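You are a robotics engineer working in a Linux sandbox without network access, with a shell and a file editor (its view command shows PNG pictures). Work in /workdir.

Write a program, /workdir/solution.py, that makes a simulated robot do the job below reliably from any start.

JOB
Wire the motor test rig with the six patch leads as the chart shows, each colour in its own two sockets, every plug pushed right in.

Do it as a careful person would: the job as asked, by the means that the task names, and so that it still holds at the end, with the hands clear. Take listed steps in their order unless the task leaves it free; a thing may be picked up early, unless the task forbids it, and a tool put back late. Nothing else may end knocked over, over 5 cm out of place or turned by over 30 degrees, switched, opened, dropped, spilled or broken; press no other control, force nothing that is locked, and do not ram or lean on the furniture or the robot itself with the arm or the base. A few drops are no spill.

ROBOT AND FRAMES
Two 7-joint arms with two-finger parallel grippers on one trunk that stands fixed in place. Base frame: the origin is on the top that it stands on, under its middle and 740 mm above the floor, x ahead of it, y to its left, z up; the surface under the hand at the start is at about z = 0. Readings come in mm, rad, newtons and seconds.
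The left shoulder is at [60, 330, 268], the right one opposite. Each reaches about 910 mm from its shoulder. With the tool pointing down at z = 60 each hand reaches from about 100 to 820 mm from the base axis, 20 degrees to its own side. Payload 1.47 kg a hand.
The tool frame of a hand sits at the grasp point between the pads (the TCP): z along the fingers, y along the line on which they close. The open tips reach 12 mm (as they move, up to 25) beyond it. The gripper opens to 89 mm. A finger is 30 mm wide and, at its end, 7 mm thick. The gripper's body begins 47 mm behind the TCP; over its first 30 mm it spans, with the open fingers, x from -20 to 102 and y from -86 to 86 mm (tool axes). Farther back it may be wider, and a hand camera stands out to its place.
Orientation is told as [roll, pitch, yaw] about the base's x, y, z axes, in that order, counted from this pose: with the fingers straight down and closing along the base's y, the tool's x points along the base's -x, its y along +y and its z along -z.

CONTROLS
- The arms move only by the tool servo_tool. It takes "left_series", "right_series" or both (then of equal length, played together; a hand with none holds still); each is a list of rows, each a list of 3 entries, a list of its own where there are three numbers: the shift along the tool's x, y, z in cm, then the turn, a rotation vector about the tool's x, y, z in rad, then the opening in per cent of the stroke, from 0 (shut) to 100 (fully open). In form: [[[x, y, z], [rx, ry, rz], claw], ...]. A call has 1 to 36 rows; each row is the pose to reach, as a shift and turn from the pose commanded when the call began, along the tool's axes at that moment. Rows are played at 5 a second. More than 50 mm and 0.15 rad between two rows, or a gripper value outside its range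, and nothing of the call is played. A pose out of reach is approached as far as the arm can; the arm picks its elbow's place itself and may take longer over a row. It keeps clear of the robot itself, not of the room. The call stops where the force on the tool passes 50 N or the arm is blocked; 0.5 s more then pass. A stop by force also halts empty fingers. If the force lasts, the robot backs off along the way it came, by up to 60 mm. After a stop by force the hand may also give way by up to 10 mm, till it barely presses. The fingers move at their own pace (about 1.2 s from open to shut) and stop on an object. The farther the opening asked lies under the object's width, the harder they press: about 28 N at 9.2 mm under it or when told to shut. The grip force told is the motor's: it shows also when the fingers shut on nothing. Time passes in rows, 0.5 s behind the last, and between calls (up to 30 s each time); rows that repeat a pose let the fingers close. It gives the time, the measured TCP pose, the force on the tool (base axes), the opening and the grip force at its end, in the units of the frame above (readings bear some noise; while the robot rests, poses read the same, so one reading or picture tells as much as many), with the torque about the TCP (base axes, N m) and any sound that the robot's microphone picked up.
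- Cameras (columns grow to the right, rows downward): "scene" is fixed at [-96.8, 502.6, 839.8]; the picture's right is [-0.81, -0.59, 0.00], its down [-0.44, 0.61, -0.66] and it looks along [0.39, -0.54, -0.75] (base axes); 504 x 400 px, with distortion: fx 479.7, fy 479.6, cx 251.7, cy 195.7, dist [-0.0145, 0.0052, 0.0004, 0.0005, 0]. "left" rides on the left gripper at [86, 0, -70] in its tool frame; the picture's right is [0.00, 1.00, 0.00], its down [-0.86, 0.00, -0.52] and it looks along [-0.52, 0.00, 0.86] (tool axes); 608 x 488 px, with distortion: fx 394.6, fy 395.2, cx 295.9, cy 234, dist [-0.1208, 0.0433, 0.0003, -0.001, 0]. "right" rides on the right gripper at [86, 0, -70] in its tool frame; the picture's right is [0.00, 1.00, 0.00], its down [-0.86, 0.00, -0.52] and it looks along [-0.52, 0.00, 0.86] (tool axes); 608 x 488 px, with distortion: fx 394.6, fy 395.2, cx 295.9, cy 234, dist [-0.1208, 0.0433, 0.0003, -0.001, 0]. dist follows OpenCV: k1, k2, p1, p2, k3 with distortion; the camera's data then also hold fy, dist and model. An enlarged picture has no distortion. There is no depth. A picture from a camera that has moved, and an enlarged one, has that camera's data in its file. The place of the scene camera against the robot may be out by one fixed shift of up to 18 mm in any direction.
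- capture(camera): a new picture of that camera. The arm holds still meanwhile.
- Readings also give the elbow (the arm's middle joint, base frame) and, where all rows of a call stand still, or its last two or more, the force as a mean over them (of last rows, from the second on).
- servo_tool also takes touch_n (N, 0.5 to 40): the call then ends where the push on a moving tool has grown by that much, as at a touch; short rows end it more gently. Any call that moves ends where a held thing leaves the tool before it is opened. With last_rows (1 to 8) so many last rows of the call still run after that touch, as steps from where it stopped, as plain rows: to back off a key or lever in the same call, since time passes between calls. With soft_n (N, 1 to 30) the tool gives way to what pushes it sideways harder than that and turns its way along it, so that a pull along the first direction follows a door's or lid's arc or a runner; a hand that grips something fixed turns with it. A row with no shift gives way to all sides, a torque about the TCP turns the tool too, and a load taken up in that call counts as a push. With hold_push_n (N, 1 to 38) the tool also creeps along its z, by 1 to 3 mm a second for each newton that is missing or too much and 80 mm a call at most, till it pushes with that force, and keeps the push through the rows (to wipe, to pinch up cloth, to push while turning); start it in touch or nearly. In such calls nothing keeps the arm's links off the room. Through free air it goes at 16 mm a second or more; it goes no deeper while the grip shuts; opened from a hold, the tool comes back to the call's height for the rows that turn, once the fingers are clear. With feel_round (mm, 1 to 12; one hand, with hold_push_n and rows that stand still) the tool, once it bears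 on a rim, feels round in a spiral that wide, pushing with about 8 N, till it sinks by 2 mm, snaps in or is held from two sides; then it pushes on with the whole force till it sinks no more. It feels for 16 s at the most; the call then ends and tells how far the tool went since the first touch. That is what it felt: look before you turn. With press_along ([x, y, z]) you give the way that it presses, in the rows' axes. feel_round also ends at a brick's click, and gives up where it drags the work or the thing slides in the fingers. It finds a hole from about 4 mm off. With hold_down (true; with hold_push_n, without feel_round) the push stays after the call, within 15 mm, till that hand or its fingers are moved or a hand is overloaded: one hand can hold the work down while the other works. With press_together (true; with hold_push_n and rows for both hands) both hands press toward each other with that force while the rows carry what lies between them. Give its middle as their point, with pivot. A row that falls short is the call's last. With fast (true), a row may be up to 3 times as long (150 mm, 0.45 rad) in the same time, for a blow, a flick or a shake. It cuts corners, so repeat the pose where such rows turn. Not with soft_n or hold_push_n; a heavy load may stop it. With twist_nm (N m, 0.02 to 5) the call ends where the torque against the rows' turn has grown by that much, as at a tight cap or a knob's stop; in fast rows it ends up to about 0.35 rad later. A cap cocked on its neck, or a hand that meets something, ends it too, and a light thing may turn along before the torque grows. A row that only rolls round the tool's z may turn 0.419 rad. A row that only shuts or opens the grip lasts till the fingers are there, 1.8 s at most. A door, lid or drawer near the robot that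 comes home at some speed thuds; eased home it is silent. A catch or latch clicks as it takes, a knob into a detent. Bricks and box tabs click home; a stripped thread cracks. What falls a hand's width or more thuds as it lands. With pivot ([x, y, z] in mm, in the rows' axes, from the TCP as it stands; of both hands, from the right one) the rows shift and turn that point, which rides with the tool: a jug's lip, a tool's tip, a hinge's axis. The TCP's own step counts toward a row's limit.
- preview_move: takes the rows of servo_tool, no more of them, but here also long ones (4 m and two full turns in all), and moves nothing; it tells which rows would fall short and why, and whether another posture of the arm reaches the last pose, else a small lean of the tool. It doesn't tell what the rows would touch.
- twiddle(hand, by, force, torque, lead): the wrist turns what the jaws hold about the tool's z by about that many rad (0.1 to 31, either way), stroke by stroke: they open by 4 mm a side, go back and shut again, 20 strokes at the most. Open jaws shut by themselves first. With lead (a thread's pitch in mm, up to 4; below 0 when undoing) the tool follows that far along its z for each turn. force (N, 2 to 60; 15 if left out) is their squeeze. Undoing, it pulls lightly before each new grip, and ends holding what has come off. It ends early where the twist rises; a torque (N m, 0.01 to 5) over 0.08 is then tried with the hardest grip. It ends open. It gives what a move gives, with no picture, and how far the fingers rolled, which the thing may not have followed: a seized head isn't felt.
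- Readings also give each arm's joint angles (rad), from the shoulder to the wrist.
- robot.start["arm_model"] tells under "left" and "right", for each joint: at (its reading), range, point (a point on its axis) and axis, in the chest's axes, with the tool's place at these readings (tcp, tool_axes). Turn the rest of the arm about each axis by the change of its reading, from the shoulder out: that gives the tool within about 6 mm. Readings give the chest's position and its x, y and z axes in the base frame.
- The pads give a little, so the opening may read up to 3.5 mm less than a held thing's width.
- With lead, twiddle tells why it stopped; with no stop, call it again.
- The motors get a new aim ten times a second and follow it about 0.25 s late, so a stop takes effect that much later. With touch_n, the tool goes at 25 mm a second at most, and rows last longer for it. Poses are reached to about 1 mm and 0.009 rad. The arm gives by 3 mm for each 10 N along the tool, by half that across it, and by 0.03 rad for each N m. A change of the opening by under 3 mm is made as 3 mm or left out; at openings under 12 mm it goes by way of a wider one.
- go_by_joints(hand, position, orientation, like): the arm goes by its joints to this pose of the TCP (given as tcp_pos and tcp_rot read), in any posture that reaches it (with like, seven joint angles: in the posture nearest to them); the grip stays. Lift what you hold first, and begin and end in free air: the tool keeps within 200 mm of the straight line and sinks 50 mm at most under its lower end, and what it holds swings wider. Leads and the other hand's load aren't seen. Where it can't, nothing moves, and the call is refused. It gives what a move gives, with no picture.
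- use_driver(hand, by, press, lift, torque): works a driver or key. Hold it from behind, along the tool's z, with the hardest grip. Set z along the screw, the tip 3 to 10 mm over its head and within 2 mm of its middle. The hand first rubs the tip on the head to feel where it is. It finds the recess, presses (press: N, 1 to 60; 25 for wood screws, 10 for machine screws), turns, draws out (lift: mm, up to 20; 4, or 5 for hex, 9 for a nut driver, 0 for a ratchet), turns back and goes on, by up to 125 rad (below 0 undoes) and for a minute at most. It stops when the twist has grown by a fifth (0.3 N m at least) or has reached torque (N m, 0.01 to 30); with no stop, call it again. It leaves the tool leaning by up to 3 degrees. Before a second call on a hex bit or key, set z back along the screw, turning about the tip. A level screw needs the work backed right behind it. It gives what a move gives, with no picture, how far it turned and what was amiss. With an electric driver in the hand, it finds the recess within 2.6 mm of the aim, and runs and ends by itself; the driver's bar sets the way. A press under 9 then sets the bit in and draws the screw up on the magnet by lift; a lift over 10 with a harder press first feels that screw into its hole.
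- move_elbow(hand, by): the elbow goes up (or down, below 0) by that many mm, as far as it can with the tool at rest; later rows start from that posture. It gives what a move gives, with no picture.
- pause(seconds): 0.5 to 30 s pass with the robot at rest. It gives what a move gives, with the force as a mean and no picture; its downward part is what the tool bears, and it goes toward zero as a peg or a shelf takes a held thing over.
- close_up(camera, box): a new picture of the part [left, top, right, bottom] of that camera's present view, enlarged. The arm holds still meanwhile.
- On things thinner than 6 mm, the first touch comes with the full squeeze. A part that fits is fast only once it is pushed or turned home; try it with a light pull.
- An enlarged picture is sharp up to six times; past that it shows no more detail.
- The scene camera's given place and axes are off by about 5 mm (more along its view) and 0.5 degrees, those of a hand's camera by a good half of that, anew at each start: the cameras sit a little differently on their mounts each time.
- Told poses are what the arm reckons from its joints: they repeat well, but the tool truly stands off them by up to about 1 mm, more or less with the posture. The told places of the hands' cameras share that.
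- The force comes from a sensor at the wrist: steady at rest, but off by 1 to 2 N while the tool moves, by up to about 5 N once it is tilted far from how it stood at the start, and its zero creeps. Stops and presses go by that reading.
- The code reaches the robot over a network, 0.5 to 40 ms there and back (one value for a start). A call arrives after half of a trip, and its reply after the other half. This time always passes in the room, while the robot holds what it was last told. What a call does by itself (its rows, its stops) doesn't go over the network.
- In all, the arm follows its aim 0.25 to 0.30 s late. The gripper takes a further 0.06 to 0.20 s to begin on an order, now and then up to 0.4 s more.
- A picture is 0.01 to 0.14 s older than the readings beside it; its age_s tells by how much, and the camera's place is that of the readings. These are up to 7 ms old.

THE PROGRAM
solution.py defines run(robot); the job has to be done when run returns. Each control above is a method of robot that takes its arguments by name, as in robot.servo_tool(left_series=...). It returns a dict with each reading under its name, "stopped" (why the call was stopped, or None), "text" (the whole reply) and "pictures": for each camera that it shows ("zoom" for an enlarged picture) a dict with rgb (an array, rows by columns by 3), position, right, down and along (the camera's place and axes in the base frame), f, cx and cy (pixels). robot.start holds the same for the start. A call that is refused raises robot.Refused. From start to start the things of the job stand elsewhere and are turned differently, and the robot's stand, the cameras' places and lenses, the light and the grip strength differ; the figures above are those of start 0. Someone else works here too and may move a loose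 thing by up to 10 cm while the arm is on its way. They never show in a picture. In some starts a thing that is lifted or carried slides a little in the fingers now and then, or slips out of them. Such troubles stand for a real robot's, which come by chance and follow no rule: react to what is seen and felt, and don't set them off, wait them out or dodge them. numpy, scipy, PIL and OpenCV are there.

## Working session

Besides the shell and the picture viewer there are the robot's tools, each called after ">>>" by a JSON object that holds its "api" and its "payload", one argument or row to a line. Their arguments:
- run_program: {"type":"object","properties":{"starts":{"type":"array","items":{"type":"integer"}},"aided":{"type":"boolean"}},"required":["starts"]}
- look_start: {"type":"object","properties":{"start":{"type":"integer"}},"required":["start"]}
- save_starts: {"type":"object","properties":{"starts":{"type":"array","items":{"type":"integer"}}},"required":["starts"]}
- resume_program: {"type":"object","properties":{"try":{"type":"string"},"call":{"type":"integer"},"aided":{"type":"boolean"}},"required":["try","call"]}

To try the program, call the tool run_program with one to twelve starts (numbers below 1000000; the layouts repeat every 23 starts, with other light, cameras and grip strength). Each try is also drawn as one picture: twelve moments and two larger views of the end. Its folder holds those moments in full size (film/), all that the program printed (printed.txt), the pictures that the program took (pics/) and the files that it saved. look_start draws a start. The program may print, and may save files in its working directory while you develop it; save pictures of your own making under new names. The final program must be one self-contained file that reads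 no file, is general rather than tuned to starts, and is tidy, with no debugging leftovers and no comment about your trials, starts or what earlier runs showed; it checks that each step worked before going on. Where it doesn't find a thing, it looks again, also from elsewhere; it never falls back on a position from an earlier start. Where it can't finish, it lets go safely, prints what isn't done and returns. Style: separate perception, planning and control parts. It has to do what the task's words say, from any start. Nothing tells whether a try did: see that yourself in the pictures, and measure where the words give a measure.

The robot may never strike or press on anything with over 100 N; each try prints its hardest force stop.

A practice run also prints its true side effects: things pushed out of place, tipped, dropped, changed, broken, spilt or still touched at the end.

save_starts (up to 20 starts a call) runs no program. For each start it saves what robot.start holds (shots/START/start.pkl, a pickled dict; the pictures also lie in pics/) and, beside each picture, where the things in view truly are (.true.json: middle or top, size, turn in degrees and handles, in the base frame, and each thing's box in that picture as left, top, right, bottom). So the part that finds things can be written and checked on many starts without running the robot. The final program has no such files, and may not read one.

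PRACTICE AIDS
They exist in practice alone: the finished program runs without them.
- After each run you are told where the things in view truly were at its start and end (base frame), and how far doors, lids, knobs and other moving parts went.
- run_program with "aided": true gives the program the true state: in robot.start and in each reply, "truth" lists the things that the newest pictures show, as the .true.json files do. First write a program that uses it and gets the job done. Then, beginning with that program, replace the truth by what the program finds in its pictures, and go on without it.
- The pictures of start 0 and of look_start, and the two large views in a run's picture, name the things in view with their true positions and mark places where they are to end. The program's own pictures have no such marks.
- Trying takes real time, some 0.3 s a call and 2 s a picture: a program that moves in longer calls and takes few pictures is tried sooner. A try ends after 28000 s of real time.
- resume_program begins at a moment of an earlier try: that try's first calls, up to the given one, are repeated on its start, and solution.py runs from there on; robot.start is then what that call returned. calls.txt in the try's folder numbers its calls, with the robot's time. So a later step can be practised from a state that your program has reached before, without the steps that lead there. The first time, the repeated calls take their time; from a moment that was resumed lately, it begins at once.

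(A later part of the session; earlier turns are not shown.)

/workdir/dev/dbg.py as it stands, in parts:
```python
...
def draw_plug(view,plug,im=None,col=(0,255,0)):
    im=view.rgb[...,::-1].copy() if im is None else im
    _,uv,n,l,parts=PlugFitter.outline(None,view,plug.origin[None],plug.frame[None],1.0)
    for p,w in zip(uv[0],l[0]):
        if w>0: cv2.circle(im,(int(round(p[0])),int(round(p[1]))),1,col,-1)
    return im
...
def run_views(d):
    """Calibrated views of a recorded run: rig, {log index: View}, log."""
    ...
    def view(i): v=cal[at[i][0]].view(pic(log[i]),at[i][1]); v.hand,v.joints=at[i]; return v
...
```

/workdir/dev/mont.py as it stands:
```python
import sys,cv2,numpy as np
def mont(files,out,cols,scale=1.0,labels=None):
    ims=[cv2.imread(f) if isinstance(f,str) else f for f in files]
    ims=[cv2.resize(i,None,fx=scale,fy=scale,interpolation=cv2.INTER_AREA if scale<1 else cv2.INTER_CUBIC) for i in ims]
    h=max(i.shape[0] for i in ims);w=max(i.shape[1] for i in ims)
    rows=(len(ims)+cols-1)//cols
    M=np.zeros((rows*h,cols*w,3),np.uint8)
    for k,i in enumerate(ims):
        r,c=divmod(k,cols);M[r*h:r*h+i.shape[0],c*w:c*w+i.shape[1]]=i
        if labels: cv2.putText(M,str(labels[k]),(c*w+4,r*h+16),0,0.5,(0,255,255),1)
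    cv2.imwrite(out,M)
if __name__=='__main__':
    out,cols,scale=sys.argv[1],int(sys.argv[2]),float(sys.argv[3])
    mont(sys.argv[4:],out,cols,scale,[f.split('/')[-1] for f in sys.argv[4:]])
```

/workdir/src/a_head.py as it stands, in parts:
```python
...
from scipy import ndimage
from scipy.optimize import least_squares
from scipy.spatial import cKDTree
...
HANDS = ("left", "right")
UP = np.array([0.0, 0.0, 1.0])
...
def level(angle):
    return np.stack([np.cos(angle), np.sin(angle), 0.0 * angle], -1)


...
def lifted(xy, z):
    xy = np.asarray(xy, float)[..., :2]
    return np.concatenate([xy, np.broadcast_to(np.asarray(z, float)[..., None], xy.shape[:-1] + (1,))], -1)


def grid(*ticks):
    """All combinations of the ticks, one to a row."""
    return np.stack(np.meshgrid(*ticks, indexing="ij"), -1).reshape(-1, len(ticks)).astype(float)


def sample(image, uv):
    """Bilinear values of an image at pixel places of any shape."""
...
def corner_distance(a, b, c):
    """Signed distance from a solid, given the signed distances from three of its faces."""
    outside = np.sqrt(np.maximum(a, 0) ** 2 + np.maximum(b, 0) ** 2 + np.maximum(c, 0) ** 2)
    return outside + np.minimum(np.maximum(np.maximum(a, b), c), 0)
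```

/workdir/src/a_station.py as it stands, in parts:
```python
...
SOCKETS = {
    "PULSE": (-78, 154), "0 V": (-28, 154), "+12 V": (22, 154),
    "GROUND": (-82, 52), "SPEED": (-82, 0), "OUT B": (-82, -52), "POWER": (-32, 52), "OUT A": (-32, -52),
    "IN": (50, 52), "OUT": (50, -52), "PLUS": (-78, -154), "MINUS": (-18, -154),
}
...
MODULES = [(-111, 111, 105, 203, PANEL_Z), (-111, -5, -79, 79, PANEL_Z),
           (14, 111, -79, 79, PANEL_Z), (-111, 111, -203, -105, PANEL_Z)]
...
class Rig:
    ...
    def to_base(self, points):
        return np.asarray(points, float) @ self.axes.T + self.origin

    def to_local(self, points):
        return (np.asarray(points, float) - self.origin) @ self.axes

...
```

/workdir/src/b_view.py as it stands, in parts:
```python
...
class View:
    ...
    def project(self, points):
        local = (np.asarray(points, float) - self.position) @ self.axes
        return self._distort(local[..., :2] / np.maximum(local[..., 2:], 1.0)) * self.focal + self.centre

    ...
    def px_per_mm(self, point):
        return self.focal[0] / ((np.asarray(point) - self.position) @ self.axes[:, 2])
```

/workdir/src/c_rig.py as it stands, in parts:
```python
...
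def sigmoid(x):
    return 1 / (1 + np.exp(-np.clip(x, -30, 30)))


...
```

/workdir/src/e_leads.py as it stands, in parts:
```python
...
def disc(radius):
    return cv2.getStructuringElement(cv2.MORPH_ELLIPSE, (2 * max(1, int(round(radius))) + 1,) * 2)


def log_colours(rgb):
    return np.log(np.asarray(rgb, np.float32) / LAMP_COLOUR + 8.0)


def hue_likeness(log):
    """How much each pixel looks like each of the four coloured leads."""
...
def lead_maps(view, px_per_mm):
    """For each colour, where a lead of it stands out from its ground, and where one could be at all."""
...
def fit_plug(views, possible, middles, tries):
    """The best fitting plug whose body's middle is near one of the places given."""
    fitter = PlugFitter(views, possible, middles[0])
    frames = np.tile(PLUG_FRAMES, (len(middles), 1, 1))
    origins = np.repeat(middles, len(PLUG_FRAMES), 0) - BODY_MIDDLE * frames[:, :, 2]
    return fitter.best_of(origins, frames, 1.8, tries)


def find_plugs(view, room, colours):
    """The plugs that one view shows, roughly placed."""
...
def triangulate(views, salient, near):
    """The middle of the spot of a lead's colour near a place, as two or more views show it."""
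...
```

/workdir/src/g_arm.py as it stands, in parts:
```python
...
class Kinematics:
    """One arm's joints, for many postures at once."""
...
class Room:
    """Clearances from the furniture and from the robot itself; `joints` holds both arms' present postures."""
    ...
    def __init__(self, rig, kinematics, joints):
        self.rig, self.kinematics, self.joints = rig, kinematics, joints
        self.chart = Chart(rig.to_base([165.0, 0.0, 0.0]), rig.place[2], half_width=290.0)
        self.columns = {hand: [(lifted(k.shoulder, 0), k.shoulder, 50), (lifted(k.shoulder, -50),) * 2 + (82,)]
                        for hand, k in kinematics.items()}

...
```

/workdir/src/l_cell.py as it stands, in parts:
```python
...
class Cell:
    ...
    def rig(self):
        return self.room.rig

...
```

View /workdir/view/a.png

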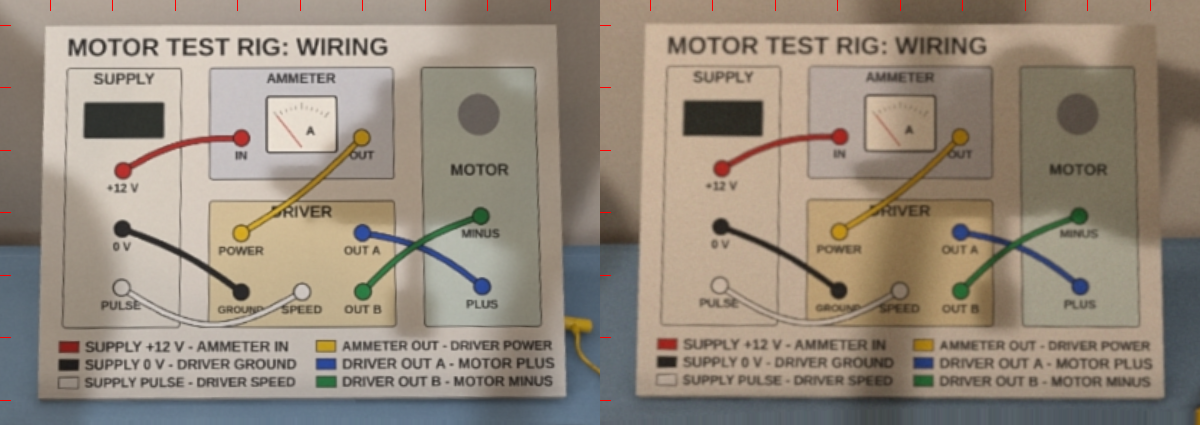

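```bash
cd /workdir; cat > dev/t.py <<'E'
exec(open('/workdir/dev/dbg.py').read())
H=cv2.getPerspectiveTransform(np.float32([(45,26),(557,25),(565,395),(39,397)]),np.float32([(210,297),(-210,297),(-210,0),(210,0)]))
f=lambda p: cv2.perspectiveTransform(np.float32([p]),H)[0].round(1).tolist()
print(f([(123,170),(122,229),(121,288),(241,138),(362,137),(241,233),(241,292),(302,292),(362,232),(363,291),(480,215),(482,286)]))
print(f([(68,68),(180,327),(210,68),(393,178),(210,201),(395,326),(422,67),(541,326),(84,103),(164,138),(266,97),(336,152),(478,114)]))
import json
for n in range(23):
    t=json.load(open(f'shots/{n}/pics/000_scene.true.json')) if os.path.exists(f'shots/{n}/pics/000_scene.true.json') else None
    if t is None: print(os.listdir(f'shots/{n}'),os.listdir(f'shots/{n}/pics')); break
    t=t if isinstance(t,list) else t.get('things',t)
    print(n,[(x['name'][:8],x['centre'],x['yaw']) for x in t if 'chart' in x['name'] or 'rig' in x['name']])
E
python3 dev/t.py
```

```text
[[144.89999389648438, 179.60000610351562], [145.3000030517578, 132.3000030517578], [145.60000610351562, 85.4000015258789], [49.29999923706055, 205.1999969482422], [-49.099998474121094, 205.8000030517578], [49.20000076293945, 128.8000030517578], [49.099998474121094, 81.9000015258789], [0.0, 81.80000305175781], [-48.599998474121094, 129.3000030517578], [-49.0, 82.4000015258789], [-144.1999969482422, 142.6999969482422], [-145.0, 86.0]]
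[[190.6999969482422, 262.5], [98.0, 54.400001525878906], [74.69999694824219, 262.29998779296875], [-74.0999984741211, 172.60000610351562], [74.30000305175781, 154.5], [-74.5, 54.599998474121094], [-98.69999694824219, 262.70001220703125], [-191.89999389648438, 54.20000076293945], [177.1999969482422, 234.0], [111.9000015258789, 205.39999389648438], [29.0, 238.5], [-27.899999618530273, 193.6999969482422], [-143.89999389648438, 224.1999969482422]]
0 []
1 []
2 []
3 []
4 []
5 []
6 []
7 []
8 []
9 []
10 [('wiring c', [551.0, -126.0, 133.0], -91.0)]
11 []
12 []
13 []
14 []
15 []
16 []
17 []
18 []
19 []
20 []
21 []
22 []
```

```bash
cd /workdir; cat > src/f_chart.py <<'E'

# ======================================================================
# Perception: the chart, a scale drawing of the rig with a dot of a lead's colour on each socket
# ======================================================================

CHART_LEAN, CHART_HEIGHT, CHART_HALF_WIDTH = np.radians(30.0), 265.0, 210.0
DRAWING_SCALE, DRAWING_MIDDLE, DOT_RADIUS = 0.943, 159.0, 7.0


class Chart:
    """The leaning board; `foot` is the middle of its lower edge and `yaw` the way that it leans."""

    def __init__(self, foot, yaw, half_width=CHART_HALF_WIDTH, lean=CHART_LEAN):
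        self.foot, self.yaw, self.half_width = np.asarray(foot, float), yaw, half_width
        self.left = level(yaw + np.pi / 2)
        self.upward = np.sin(lean) * level(yaw) + np.cos(lean) * UP
        self.facing = np.cross(self.upward, self.left)

    def drawn(self, xy):
        """Where the drawing shows places of the rig."""
        xy = DRAWING_SCALE * np.asarray(xy, float)
        return self.foot + (xy[..., :1] + DRAWING_MIDDLE) * self.upward + xy[..., 1:2] * self.left

    def distance(self, points):
        offset = points - self.foot
        return corner_distance(offset @ self.facing, np.abs(offset @ self.left) - self.half_width,
                               offset[..., 2] - CHART_HEIGHT)

    def hides(self, eye, point):
        before, behind = (np.array([eye, point]) - self.foot) @ self.facing
        if before * behind > 0:
            return False
        offset = eye + (point - eye) * before / (before - behind) - self.foot
        return abs(offset @ self.left) < self.half_width and offset[2] < CHART_HEIGHT


def locate_chart(view, rig):
    """The chart, from the outlines of the modules in its drawing; and the share of them that the view shows."""
    outlines = np.vstack([np.linspace(corner, following, int(np.linalg.norm(np.subtract(corner, following)) / 7))
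                          for x0, x1, y0, y1, _ in MODULES
                          for corner, following in itertools.pairwise([(x0, y0), (x1, y0), (x1, y1), (x0, y1), (x0, y0)])])
    grey = cv2.GaussianBlur(np.log(view.rgb.mean(-1).astype(np.float32) + 10), (0, 0), 0.6)
    dark = np.clip((cv2.morphologyEx(grey, cv2.MORPH_BLACKHAT, disc(2)) - 0.03) / 0.08, 0, 1)
    lines = dark - 0.7 * cv2.blur(dark, (15, 15))

    def chart_at(values):
        return Chart(rig.to_base(values[:3]), rig.place[2] + values[3] / 200, lean=CHART_LEAN + values[4] / 200)

    def fit(values, image):
        return sample(image, view.project(chart_at(values).drawn(outlines))).mean() - 1e-4 * values[2] ** 2

    blurred = [cv2.GaussianBlur(lines, (0, 0), sigma) for sigma in (3.0, 1.5, 0.7)]
    shifts = lifted(grid(np.arange(150, 250, 6), np.arange(-80, 81, 4)), 0)
    guesses = []
    for yaw in np.arange(-40, 41, 8):
        points = chart_at([0, 0, 3, yaw, 0]).drawn(outlines) + (shifts @ rig.axes.T)[:, None]
        scores = sample(blurred[0], view.project(points)).mean(1)
        guesses.append((scores.max(), np.r_[shifts[scores.argmax(), :2], 3, yaw, 0]))
    found = []
    for _, values in sorted(guesses, key=lambda guess: -guess[0])[:3]:
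        for image, step in zip(blurred, (4.0, 2.0, 1.0)):
            simplex = values + np.vstack([np.zeros(5), step * np.eye(5)])
            values = minimize(lambda v: -fit(v, image), values, method="Nelder-Mead",
                              options=dict(initial_simplex=simplex, xatol=0.2, fatol=1e-3)).x
        found.append(values)
    chart = chart_at(max(found, key=lambda values: fit(values, blurred[-1])))
    return chart, float((sample(cv2.dilate(dark, disc(1)), view.project(chart.drawn(outlines))) > 0.4).mean())


def read_chart(view, chart):
    """The two sockets of each colour, or None where the dots are not plain."""
    places = np.array(list(SOCKETS.values()), float)[:, None]
    around = level(np.arange(16) * np.pi / 8)[:, :2] * DOT_RADIUS
    dots = np.median(log_colours(sample(view.rgb, view.project(chart.drawn(places + 0.45 * around)))), 1)
    paper = np.percentile(log_colours(sample(view.rgb, view.project(chart.drawn(places + 1.6 * around)))).max(-1), 70, 1)
    likeness = hue_likeness(dots)
    plain = 1 - np.max(list(likeness.values()), 0)
    darkness = sigmoid((paper - dots.max(-1) - 0.6) / 0.1)
    likeness.update(black=plain * darkness, white=plain * (1 - darkness))
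    named = np.array([likeness[colour] for colour in COLOURS]).argmax(0)
    wiring = {colour: [name for name, k in zip(SOCKETS, named) if COLOURS[k] == colour] for colour in COLOURS}
    return wiring if all(len(names) == 2 for names in wiring.values()) else None
E
rm src/c_schart.py; sed -i 's/from scipy.optimize import least_squares/from scipy.optimize import least_squares, minimize/' src/a_head.py
cat > dev/t.py <<'E'
exec(open('/workdir/dev/dbg.py').read())
ims=[]
for n in range(12):
    d=f'runs/023_start{n}'; rig,view,log=run_views(d); marks=pickle.load(open(d+'/cal.pkl','rb'))[2]
    for m in [m for m in marks if m[1]=='chart']:
        v=view(m[0]); t0=time.time(); ch,share=locate_chart(v,rig); w=read_chart(v,ch)
        print(n,m[2],rig.to_local(ch.foot),round(np.degrees(ch.yaw),1),round(np.degrees(np.arcsin(ch.upward[:2]@level(ch.yaw)[:2])),1),round(share,2),w and ''.join(str(x) for x in w.values())==ref if 'ref' in dir() else w,round(time.time()-t0,2))
        if 'ref' not in dir(): ref=''.join(str(x) for x in w.values())
        im=v.rgb[...,::-1].copy()
        for p in v.project(ch.drawn(np.array(list(SOCKETS.values())))): cv2.circle(im,tuple(int(x) for x in p),2,(255,0,255),-1)
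        ims.append(im)
mont(ims[:12],'view/a.png',4,0.55)
E
python3 dev/t.py
```

```text
0 right [197.31  46.61   6.34] -0.9 30.3 1.0 {'red': ['+12 V', 'IN'], 'black': ['0 V', 'GROUND'], 'white': ['PULSE', 'SPEED'], 'yellow': ['POWER', 'OUT'], 'blue': ['OUT A', 'PLUS'], 'green': ['OUT B', 'MINUS']} 0.34
0 left [197.73  46.38   6.25] -0.9 30.2 1.0 True 0.31
1 right [187.03  16.09   7.09] -0.2 30.1 1.0 True 0.34
1 left [186.66  18.35   7.12] -0.3 30.2 1.0 True 0.33
2 right [184.43  23.74   5.89] 0.2 30.2 1.0 True 0.32
2 left [185.07  22.61   6.5 ] 0.3 30.1 1.0 True 0.32
3 right [165.65 -40.37   6.65] -0.3 30.1 1.0 True 0.33
3 left [166.25 -41.19   6.52] -0.4 30.3 1.0 True 0.31
4 right [191.32   2.12   6.53] -2.1 30.1 1.0 True 0.34
4 left [192.01   1.2    6.3 ] -2.3 30.1 1.0 True 0.32
5 right [146.91  10.53   5.16] 1.9 30.5 1.0 True 0.32
5 left [147.19  11.39   5.31] 1.9 30.2 1.0 True 0.3
6 right [174.6    7.69   6.25] 6.8 30.0 1.0 True 0.34
6 left [174.51   6.47   6.42] 6.8 30.2 1.0 True 0.32
7 right [178.71  -1.     5.42] 0.3 30.2 1.0 True 0.33
7 left [179.94   0.4    6.24] 0.2 30.2 1.0 True 0.32
8 right [198.13  -0.53   6.24] -0.1 30.2 1.0 True 0.32
8 left [199.35  -0.61   6.46] -0.2 29.9 1.0 True 0.33
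9 right [200.18 -29.06   5.76] -0.8 30.0 0.99 True 0.31
9 left [200.23 -29.78   6.3 ] -0.9 30.1 1.0 True 0.33
10 right [175.23  -9.23   6.02] -1.3 30.2 1.0 True 0.3
10 left [175.77  -9.18   6.36] -1.3 30.2 1.0 True 0.33
11 right [175.17  55.58   5.32] -3.4 30.1 1.0 True 0.32
11 left [175.22  56.99   6.45] -3.6 30.1 0.99 True 0.33
```

```bash
cd /workdir; sed -i 's/np.arange(150, 250, 6)/np.arange(120, 250, 6)/; s/np.arange(-80, 81, 4)/np.arange(-100, 101, 4)/; s/chart_at(\[0, 0, 3, yaw, 0\])/chart_at([0, 0, 6, yaw, 0])/; s/:2\], 3, yaw, 0\]/:2], 6, yaw, 0]/; s/1e-4 \* values\[2\] \*\* 2/1e-4 * (values[2] - 6) ** 2/' src/f_chart.py; sed -i 's/\[165.0, 0.0, 0.0\]/[135.0, 0.0, 0.0]/' src/g_arm.py
cat >> dev/dbg.py <<'E'
def run_room(d):
    rig,view,log=run_views(d); K={h:Kinematics(log[0][2],h) for h in HANDS}; room=Room(rig,K,{h:np.array(log[0][2][h+'_joint angles']) for h in HANDS})
    marks=pickle.load(open(d+'/cal.pkl','rb'))[2]
    room.chart=locate_chart(view([m for m in marks if m[1]=='chart'][0][0]),rig)[0]
    return room,view,log,marks
def tcentre(p): return p.origin+4*p.boot+5*p.pin
E
cat > dev/t.py <<'E'
exec(open('/workdir/dev/dbg.py').read())
for n in map(int,sys.argv[1:]):
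    d=f'runs/023_start{n}'; room,view,log,marks=run_room(d); ims=[]
    truth={tuple(t['centre']):t for m in marks if m[1] in('zone','tile','plug') for t in log[m[0]][2].get('truth',[]) if 'plug' in t['name']}
    hit=set(); t0=time.time()
    for m in marks:
        if m[1]!='tile': continue
        v=view(m[0]); im=v.rgb[...,::-1].copy()
        for c,p in find_plugs(v,room,COLOURS):
            near=min(truth,key=lambda k:np.linalg.norm(tcentre(p)[:2]-k[:2])); e=np.linalg.norm(tcentre(p)[:2]-near[:2]); ok=e<15 and c in truth[near]['name']
            if ok: hit.add(near)
            print(n,m[0],c,round(p.score,2),'OK' if ok else 'FALSE',round(e,1),round(np.degrees(p.tilt)),truth[near].get('tilt') if ok else room.rig.to_local(p.origin))
            draw_plug(v,p,im,(0,255,0) if ok else (255,0,255))
        ims.append(im)
    print('missed',[(t['name'],room.rig.to_local(k)) for k,t in truth.items() if k not in hit],len(truth),time.time()-t0)
    mont(ims,f'view/a.png',3,0.9)
E
python3 dev/t.py 0
```

```text
0 20 black 0.5 FALSE 83.9 88 [ -35.06 -210.24   15.91]
0 20 black 0.5 FALSE 96.1 124 [ -64.4  -209.94   17.69]
0 20 white 0.31 FALSE 19.4 156 [-115.04 -320.97   28.79]
0 20 white 0.4 FALSE 104.6 18 [-103.95 -198.     45.24]
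0 20 yellow 0.67 OK 3.3 2 0
0 20 green 0.78 OK 2.0 74 76
0 21 black 0.57 FALSE 84.9 122 [ -36.7  -209.97   17.62]
0 21 black 0.51 FALSE 96.1 125 [ -67.94 -210.     17.75]
0 21 black 0.52 FALSE 92.3 104 [  78.45 -209.91   16.74]
0 21 black 0.57 FALSE 69.3 120 [  19.97 -209.95   17.54]
0 21 black 0.55 FALSE 68.6 96 [   4.18 -210.09   16.35]
0 21 black 0.54 FALSE 93.1 93 [  95.84 -210.04   16.17]
0 21 white 0.31 FALSE 19.4 156 [-115.03 -321.1    28.81]
0 21 yellow 0.65 OK 2.2 179 0
0 21 yellow 0.67 OK 3.0 3 0
0 21 blue 0.79 OK 1.1 76 83
0 21 blue 0.74 OK 4.0 84 90
0 21 green 0.78 OK 1.9 74 76
0 22 black 0.52 FALSE 77.9 92 [  66.42 -210.13   16.1 ]
0 22 black 0.55 FALSE 92.4 90 [  96.25 -210.15   16.  ]
0 22 white 0.32 FALSE 106.1 3 [  98.96 -196.48   45.13]
0 22 white 0.25 FALSE 55.4 82 [ 111.2  -356.21   25.59]
0 22 white 0.19 FALSE 58.2 107 [  72.61 -357.31   26.86]
0 22 yellow 0.69 OK 3.0 2 0
0 22 green 0.73 FALSE 51.8 72 [ 148.09 -322.94    5.13]
0 49 red 0.79 OK 0.9 96 96
0 49 black 0.41 FALSE 15.9 23 [-137.63  319.91    3.23]
0 49 white 0.4 FALSE 53.4 72 [-106.39  248.49   25.07]
0 49 white 0.66 OK 2.3 0 0
0 50 red 0.76 OK 0.5 73 76
0 50 black 0.73 OK 1.2 95 90
0 50 black 0.58 OK 10.8 6 90
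0 50 white 0.34 FALSE 55.0 73 [-106.13  248.86   25.08]
0 50 white 0.25 FALSE 40.9 68 [112.97 251.49  24.85]
0 50 white 0.78 OK 1.7 0 0
0 50 white 0.66 OK 2.3 1 0
0 51 red 0.71 OK 0.9 118 76
0 51 black 0.7 OK 2.7 136 90
0 51 white 0.33 FALSE 45.8 131 [115.17 253.49  28.05]
0 51 white 0.69 OK 1.8 179 0
0 51 white 0.38 FALSE 57.7 112 [112.26 358.51  27.16]
0 51 white 0.2 FALSE 39.4 76 [ 72.16 360.57  25.29]
missed [] 11 15.60720181465149
```

View /workdir/view/a.png

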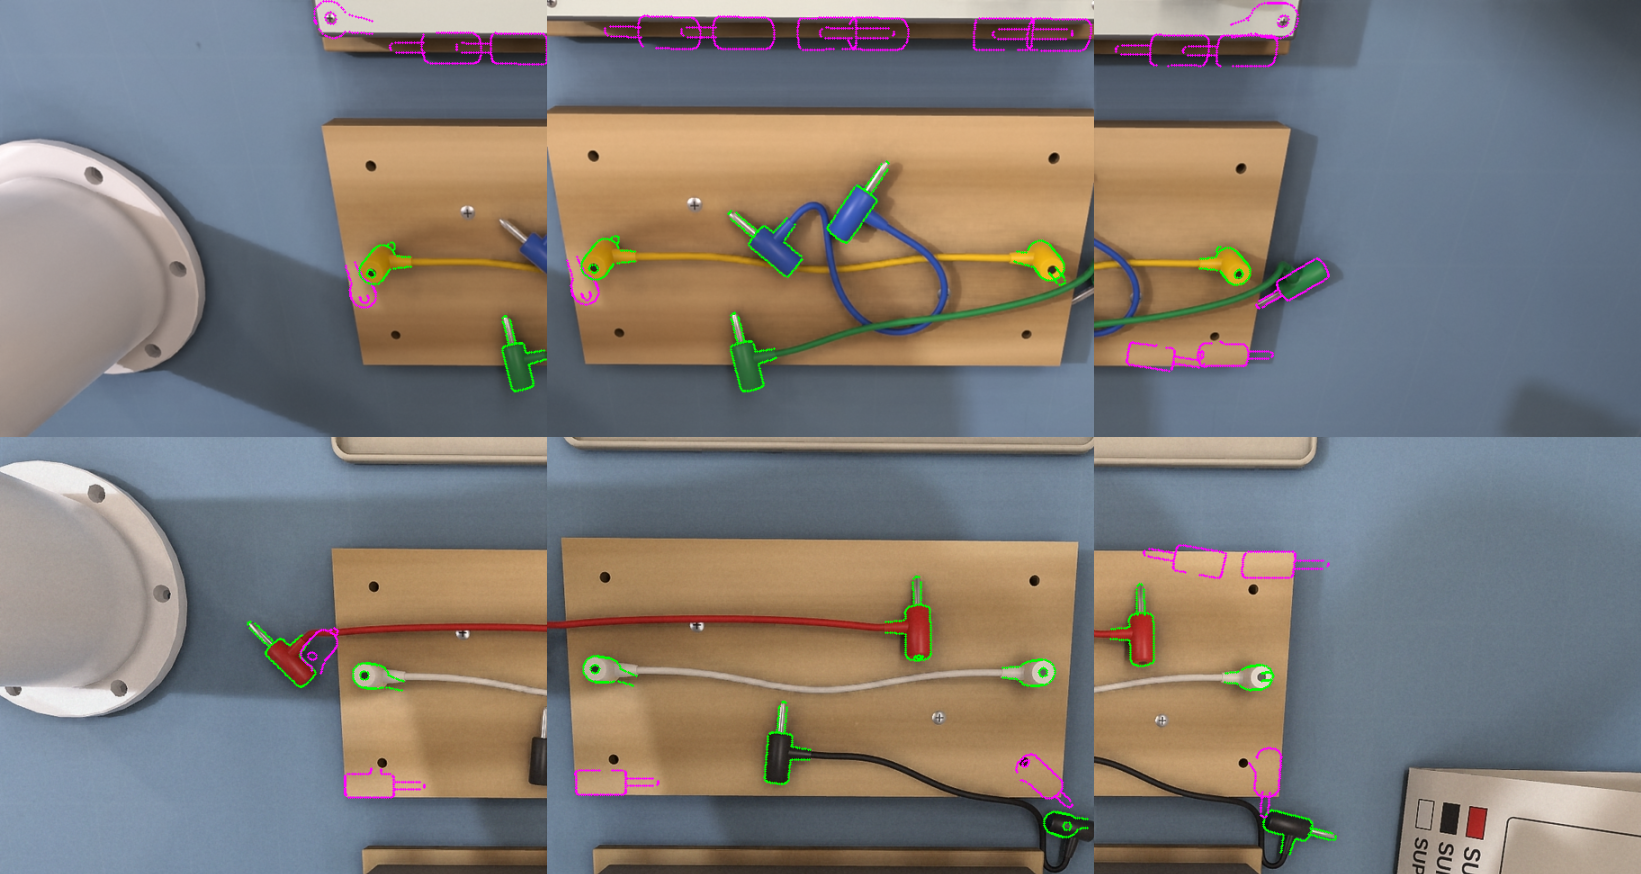

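```bash
cd /workdir; cat > dev/t.py <<'E'
exec(open('/workdir/dev/dbg.py').read())
for n in map(int,sys.argv[1:]):
    d=f'runs/023_start{n}'; room,view,log,marks=run_room(d); ims=[]
    truth={tuple(t['centre']):t for m in marks if m[1] in('zone','tile','plug') for t in log[m[0]][2].get('truth',[]) if 'plug' in t['name']}
    found={c:[] for c in COLOURS}
    for m in marks:
        if m[1]!='tile': continue
        v=view(m[0]); im=v.rgb[...,::-1].copy()
        for c,p in find_plugs(v,room,COLOURS):
            found[c].append(p); draw_plug(v,p,im,(0,255,0) if p.score>0.6 else (255,0,255))
        ims.append(im)
    out=[]
    for c in COLOURS:
        kept=[]
        for p in sorted(found[c],key=lambda p:-p.score):
            if all(np.linalg.norm((p.middle-k.middle)[:2])>14 for k in kept): kept.append(p)
        out.append(c[:3]+':'+' '.join(f"{p.score:.2f}"+('+' if any(np.linalg.norm(tcentre(p)[:2]-k[:2])<15 and c in truth[k]['name'] for k in truth) else '-') for p in kept[:4]))
    print(n,len(truth),' | '.join(out),flush=True)
    mont(ims,f'view/s{n}.png',3,0.8)
E
(python3 dev/t.py 0 1 2 3 4 5 & python3 dev/t.py 6 7 8 9 10 11; wait) | sort -n
```

```text
0 11 red:0.79+ 0.76+ | bla:0.73+ 0.70+ 0.57- 0.57- | whi:0.78+ 0.66+ 0.40- 0.40- | yel:0.69+ 0.67+ | blu:0.79+ 0.74+ | gre:0.78+ 0.73-
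1 10 red:0.77+ 0.74+ | bla:0.77+ 0.66+ 0.56- 0.54- | whi:0.80+ 0.63+ 0.43- 0.25- | yel:0.75+ 0.73+ | blu:0.83+ 0.80+ | gre:0.80- 0.62-
2 10 red:0.78+ 0.71+ | bla:0.70+ 0.67+ 0.56- 0.56- | whi:0.79+ 0.77+ 0.44- 0.28- | yel:0.80+ 0.77+ | blu:0.80+ 0.69+ | gre:0.74- 0.70-
3 10 red:0.71+ 0.66+ | bla:0.65+ 0.61- 0.57- 0.55+ | whi:0.70+ 0.69+ 0.39- 0.36- | yel:0.71+ 0.51- | blu:0.82+ 0.78+ | gre:0.80- 0.72-
4 11 red:0.74+ 0.54+ | bla:0.67+ 0.62+ 0.57- 0.56- | whi:0.65+ 0.41- 0.41- 0.39- | yel:0.76+ 0.70+ | blu:0.75+ 0.63+ | gre:0.80+ 0.69-
5 10 red:0.77+ 0.71+ | bla:0.72+ 0.70+ 0.61- 0.59- | whi:0.80+ 0.61+ 0.40- 0.31- | yel:0.76+ 0.74+ | blu:0.82+ 0.47+ | gre:0.82- 0.80-
6 10 red:0.78+ 0.74+ | bla:0.72+ 0.67+ 0.46- 0.45- | whi:0.81+ 0.78+ 0.42- 0.38- | yel:0.75+ 0.75+ | blu:0.73+ 0.70+ | gre:0.76- 0.65-
7 12 red:0.74+ 0.66+ | bla:0.71+ 0.65+ 0.58- 0.57- | whi:0.78+ 0.68+ 0.41- 0.36- | yel:0.69+ 0.57+ | blu:0.78+ 0.78+ | gre:0.66+ 0.61+
8 10 red:0.75+ 0.69+ | bla:0.78+ 0.63+ 0.63- 0.62- | whi:0.75+ 0.70+ 0.39- 0.39- | yel:0.72+ 0.70+ | blu:0.79+ 0.71+ | gre:
9 10 red:0.76+ 0.71+ | bla:0.68+ 0.66+ 0.60- 0.60- | whi:0.79+ 0.71+ 0.37- 0.36- | yel:0.68+ 0.66+ | blu:0.75+ 0.58+ | gre:0.72- 0.72-
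10 12 red:0.76+ 0.71+ | bla:0.69+ 0.62+ 0.39- | whi:0.78+ 0.60+ 0.41- 0.41- | yel:0.75+ 0.69+ | blu:0.79+ 0.77+ | gre:0.77+ 0.76+
11 10 red:0.78+ 0.70+ | bla:0.73+ 0.45- | whi:0.74+ 0.51+ 0.35- 0.25- | yel:0.70+ 0.65+ | blu:0.77+ 0.76+ | gre:0.80- 0.71-
```

View /workdir/view/s8.png

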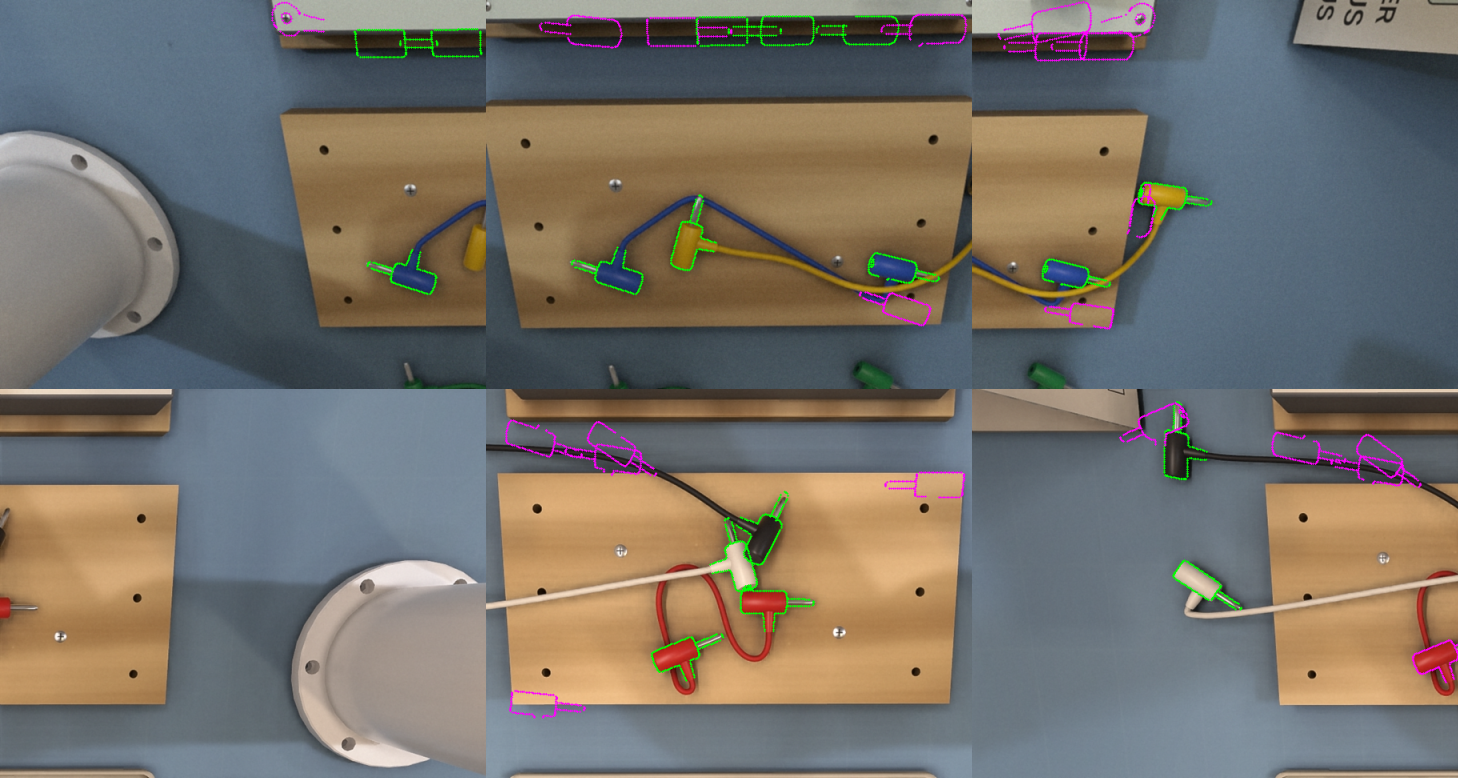

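View /workdir/view/s3.png

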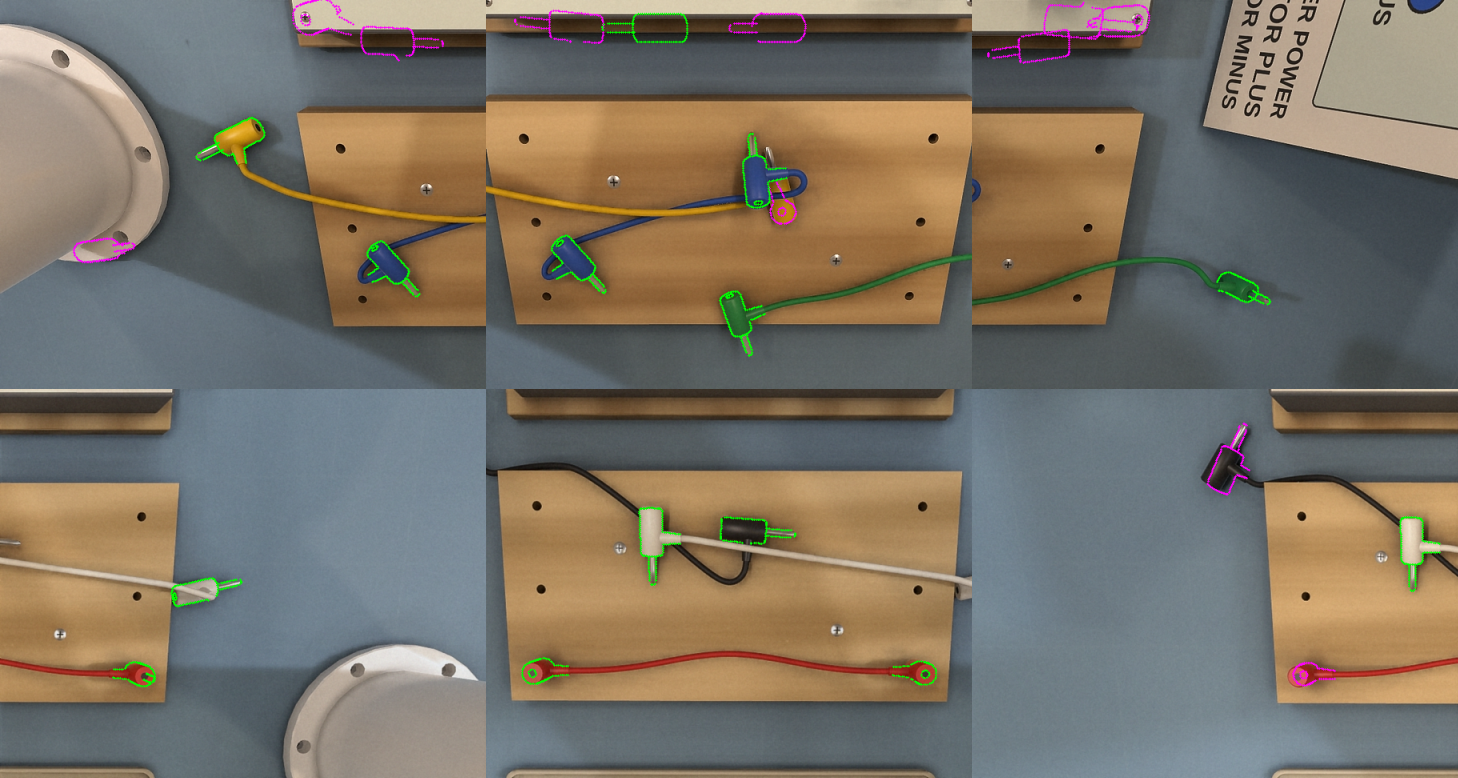

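```bash
cd /workdir; cat > dev/t.py <<'E'
exec(open('/workdir/dev/dbg.py').read())
rng=np.random.default_rng(0)
for n in map(int,sys.argv[1:]):
    d=f'runs/023_start{n}'; room,view,log,marks=run_room(d); ims=[]; groups={}
    for m in marks:
        if m[1]=='plug': groups.setdefault(tuple(m[3]['centre']),[]).append(m)
    out=[]; t0=time.time(); plugs=[]
    for c,ms in groups.items():
        if len(ms)<2: continue
        t=ms[0][3]; col=[k for k in COLOURS if k in t['name']][0]; views=[view(m[0]) for m in ms]
        near=np.array(c,float)+rng.normal(size=3)*[3,3,6]
        maps=[lead_maps(v,v.px_per_mm(near)) for v in views]
        mid=triangulate(views,[m[0][col] for m in maps],near)
        p=fit_plug(views,[m[1][col] for m in maps],mid+np.vstack([np.zeros(3),3*np.eye(3),-3*np.eye(3)]),10)
        e=tcentre(p)-c; plugs.append((col,p,t,[m[0] for m in ms]))
        out.append(f"{col[:3]} {p.score:.2f} e{np.linalg.norm(e):.1f} t{np.degrees(p.tilt)-t.get('tilt',0):+.0f}")
        if p.score<0.6 or np.linalg.norm(e)>3.5 or abs(np.degrees(p.tilt)-t.get('tilt',0))>6:
            out[-1]+='!!'
            for k,v in enumerate(views):
                im=draw_plug(v,p); cv2.putText(im,f'{n} '+out[-1],(5,25),0,0.8,(0,255,255),2); cv2.imwrite(f'view/bad_{n}_{len(out)}_{k}.png',im)
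    print(n,' | '.join(out),round(time.time()-t0),flush=True)
    pickle.dump([(c,p.origin,p.frame,p.score,t,i) for c,p,t,i in plugs],open(d+'/fits.pkl','wb'))
E
rm -f view/bad*; (python3 dev/t.py 0 1 2 3 4 5 & python3 dev/t.py 6 7 8 9 10 11; wait) | sort -n
```

```text
0 yel 0.74 e0.5 t+0 | gre 0.65 e1.2 t-2 | blu 0.55 e0.8 t+1!! | blu 0.68 e1.8 t-2 | yel 0.64 e1.6 t+2 | red 0.73 e0.4 t+1 | whi 0.65 e0.8 t+1 | bla 0.68 e3.9 t+4!! | red 0.74 e1.2 t+0 | whi 0.65 e1.1 t+0 | bla 0.70 e0.4 t-2 8
1 yel 0.69 e2.4 t-0 | blu 0.74 e1.9 t-1 | blu 0.77 e2.1 t+1 | yel 0.59 e16.9 t+178!! | red 0.68 e1.0 t+1 | whi 0.60 e0.8 t+1 | bla 0.63 e1.3 t+2 | red 0.75 e0.9 t-1 | whi 0.64 e0.8 t+1 | bla 0.61 e1.4 t+1 8
2 yel 0.61 e0.5 t-2 | blu 0.66 e1.1 t-2 | blu 0.60 e0.5 t+1 | yel 0.55 e2.6 t+13!! | bla 0.69 e1.1 t-3 | red 0.77 e0.3 t-0 | whi 0.71 e0.9 t+0 | bla 0.65 e1.8 t+2 | red 0.70 e1.0 t-1 | whi 0.67 e0.9 t-0 8
3 yel 0.64 e0.9 t+6 | blu 0.62 e1.8 t-5 | blu 0.52 e8.7 t+2!! | yel 0.47 e0.8 t+7!! | whi 0.71 e3.3 t-0 | red 0.72 e1.6 t+1 | bla 0.56 e5.0 t-9!! | whi 0.58 e2.2 t-0!! | red 0.76 e1.4 t+1 | bla 0.70 e1.7 t-0 8
4 yel 0.57 e2.7 t+5!! | blu 0.73 e2.5 t-1 | yel 0.57 e4.0 t-2!! | blu 0.53 e2.9 t-7!! | red 0.68 e5.0 t+2!! | bla 0.66 e2.8 t-1 | whi 0.73 e4.8 t-1!! | red 0.53 e3.6 t+0!! | bla 0.60 e2.6 t-2!! 7
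5 yel 0.73 e1.9 t-1 | blu 0.35 e7.9 t+62!! | yel 0.62 e1.8 t-1 | blu 0.75 e2.0 t-1 | bla 0.59 e0.2 t-0!! | red 0.70 e0.6 t-0 | whi 0.68 e0.3 t+0 | bla 0.74 e1.6 t-1 | red 0.78 e1.3 t+1 | whi 0.69 e1.2 t+1 8
6 yel 0.75 e0.9 t+1 | blu 0.70 e1.8 t-1 | blu 0.66 e3.8 t+0!! | yel 0.72 e0.8 t-0 | bla 0.69 e0.9 t-1 | whi 0.76 e1.2 t-1 | red 0.61 e2.1 t-2 | red 0.70 e0.8 t-2 | whi 0.68 e1.0 t-2 | bla 0.65 e2.0 t-0 8
7 blu 0.67 e0.6 t+3 | blu 0.79 e1.3 t+1 | gre 0.77 e0.8 t+1 | yel 0.67 e1.1 t+0 | gre 0.73 e1.3 t+2 | red 0.73 e1.0 t-0 | bla 0.38 e13.4 t+4!! | whi 0.77 e1.8 t-1 | red 0.71 e1.0 t-0 | bla 0.62 e0.5 t-0 | whi 0.65 e1.1 t+3 8
8 blu 0.75 e0.7 t+1 | yel 0.66 e1.1 t+4 | blu 0.75 e3.6 t-0!! | yel 0.75 e1.1 t+0 | red 0.68 e1.7 t-0 | bla 0.62 e2.0 t-4 | whi 0.60 e0.9 t+1!! | red 0.56 e2.5 t+5!! | whi 0.70 e2.2 t+1 | bla 0.69 e2.7 t+2 8
9 blu 0.29 e12.2 t-55!! | yel 0.68 e1.0 t-1 | blu 0.76 e1.2 t+2 | yel 0.65 e0.6 t-5 | red 0.71 e0.5 t-0 | bla 0.65 e0.6 t-4 | whi 0.77 e1.6 t-1 | red 0.75 e1.3 t+0 | bla 0.63 e2.1 t-2 | whi 0.61 e0.7 t+1 8
10 blu 0.75 e0.9 t-1 | gre 0.71 e1.5 t-0 | yel 0.69 e0.9 t-0 | blu 0.73 e3.1 t+0 | yel 0.80 e1.3 t-0 | whi 0.64 e2.1 t+0 | bla 0.57 e0.9 t-1!! | red 0.70 e0.7 t+0 | whi 0.69 e1.0 t-1 | bla 0.68 e0.3 t+0 8
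11 yel 0.67 e0.8 t+1 | blu 0.78 e3.6 t-1!! | blu 0.73 e1.0 t+3 | yel 0.69 e1.7 t+0 | whi 0.69 e1.2 t-0 | red 0.59 e2.2 t+1!! | bla 0.63 e1.0 t+4 | whi 0.70 e1.3 t-1 | red 0.66 e1.2 t+2 | bla 0.63 e1.0 t-1 8
```

```bash
cd /workdir; ls view/bad*_0.png | tr '\n' ' '; python3 dev/mont.py view/a.png 6 0.48 view/bad_1_4_?.png view/bad_2_4_?.png view/bad_3_3_?.png view/bad_3_7_?.png view/bad_5_2_?.png view/bad_7_7_?.png view/bad_9_1_?.png view/bad_4_5_?.png view/bad_4_7_?.png view/bad_8_3_?.png view/bad_0_8_?.png view/bad_0_3_?.png
```

```text
view/bad_0_3_0.png view/bad_0_8_0.png view/bad_10_7_0.png view/bad_11_2_0.png view/bad_11_6_0.png view/bad_1_4_0.png view/bad_2_4_0.png view/bad_3_3_0.png view/bad_3_4_0.png view/bad_3_7_0.png view/bad_3_8_0.png view/bad_4_1_0.png view/bad_4_3_0.png view/bad_4_4_0.png view/bad_4_5_0.png view/bad_4_7_0.png view/bad_4_8_0.png view/bad_4_9_0.png view/bad_5_2_0.png view/bad_5_5_0.png view/bad_6_3_0.png view/bad_7_7_0.png view/bad_8_3_0.png view/bad_8_7_0.png view/bad_8_8_0.png view/bad_9_1_0.png 
```

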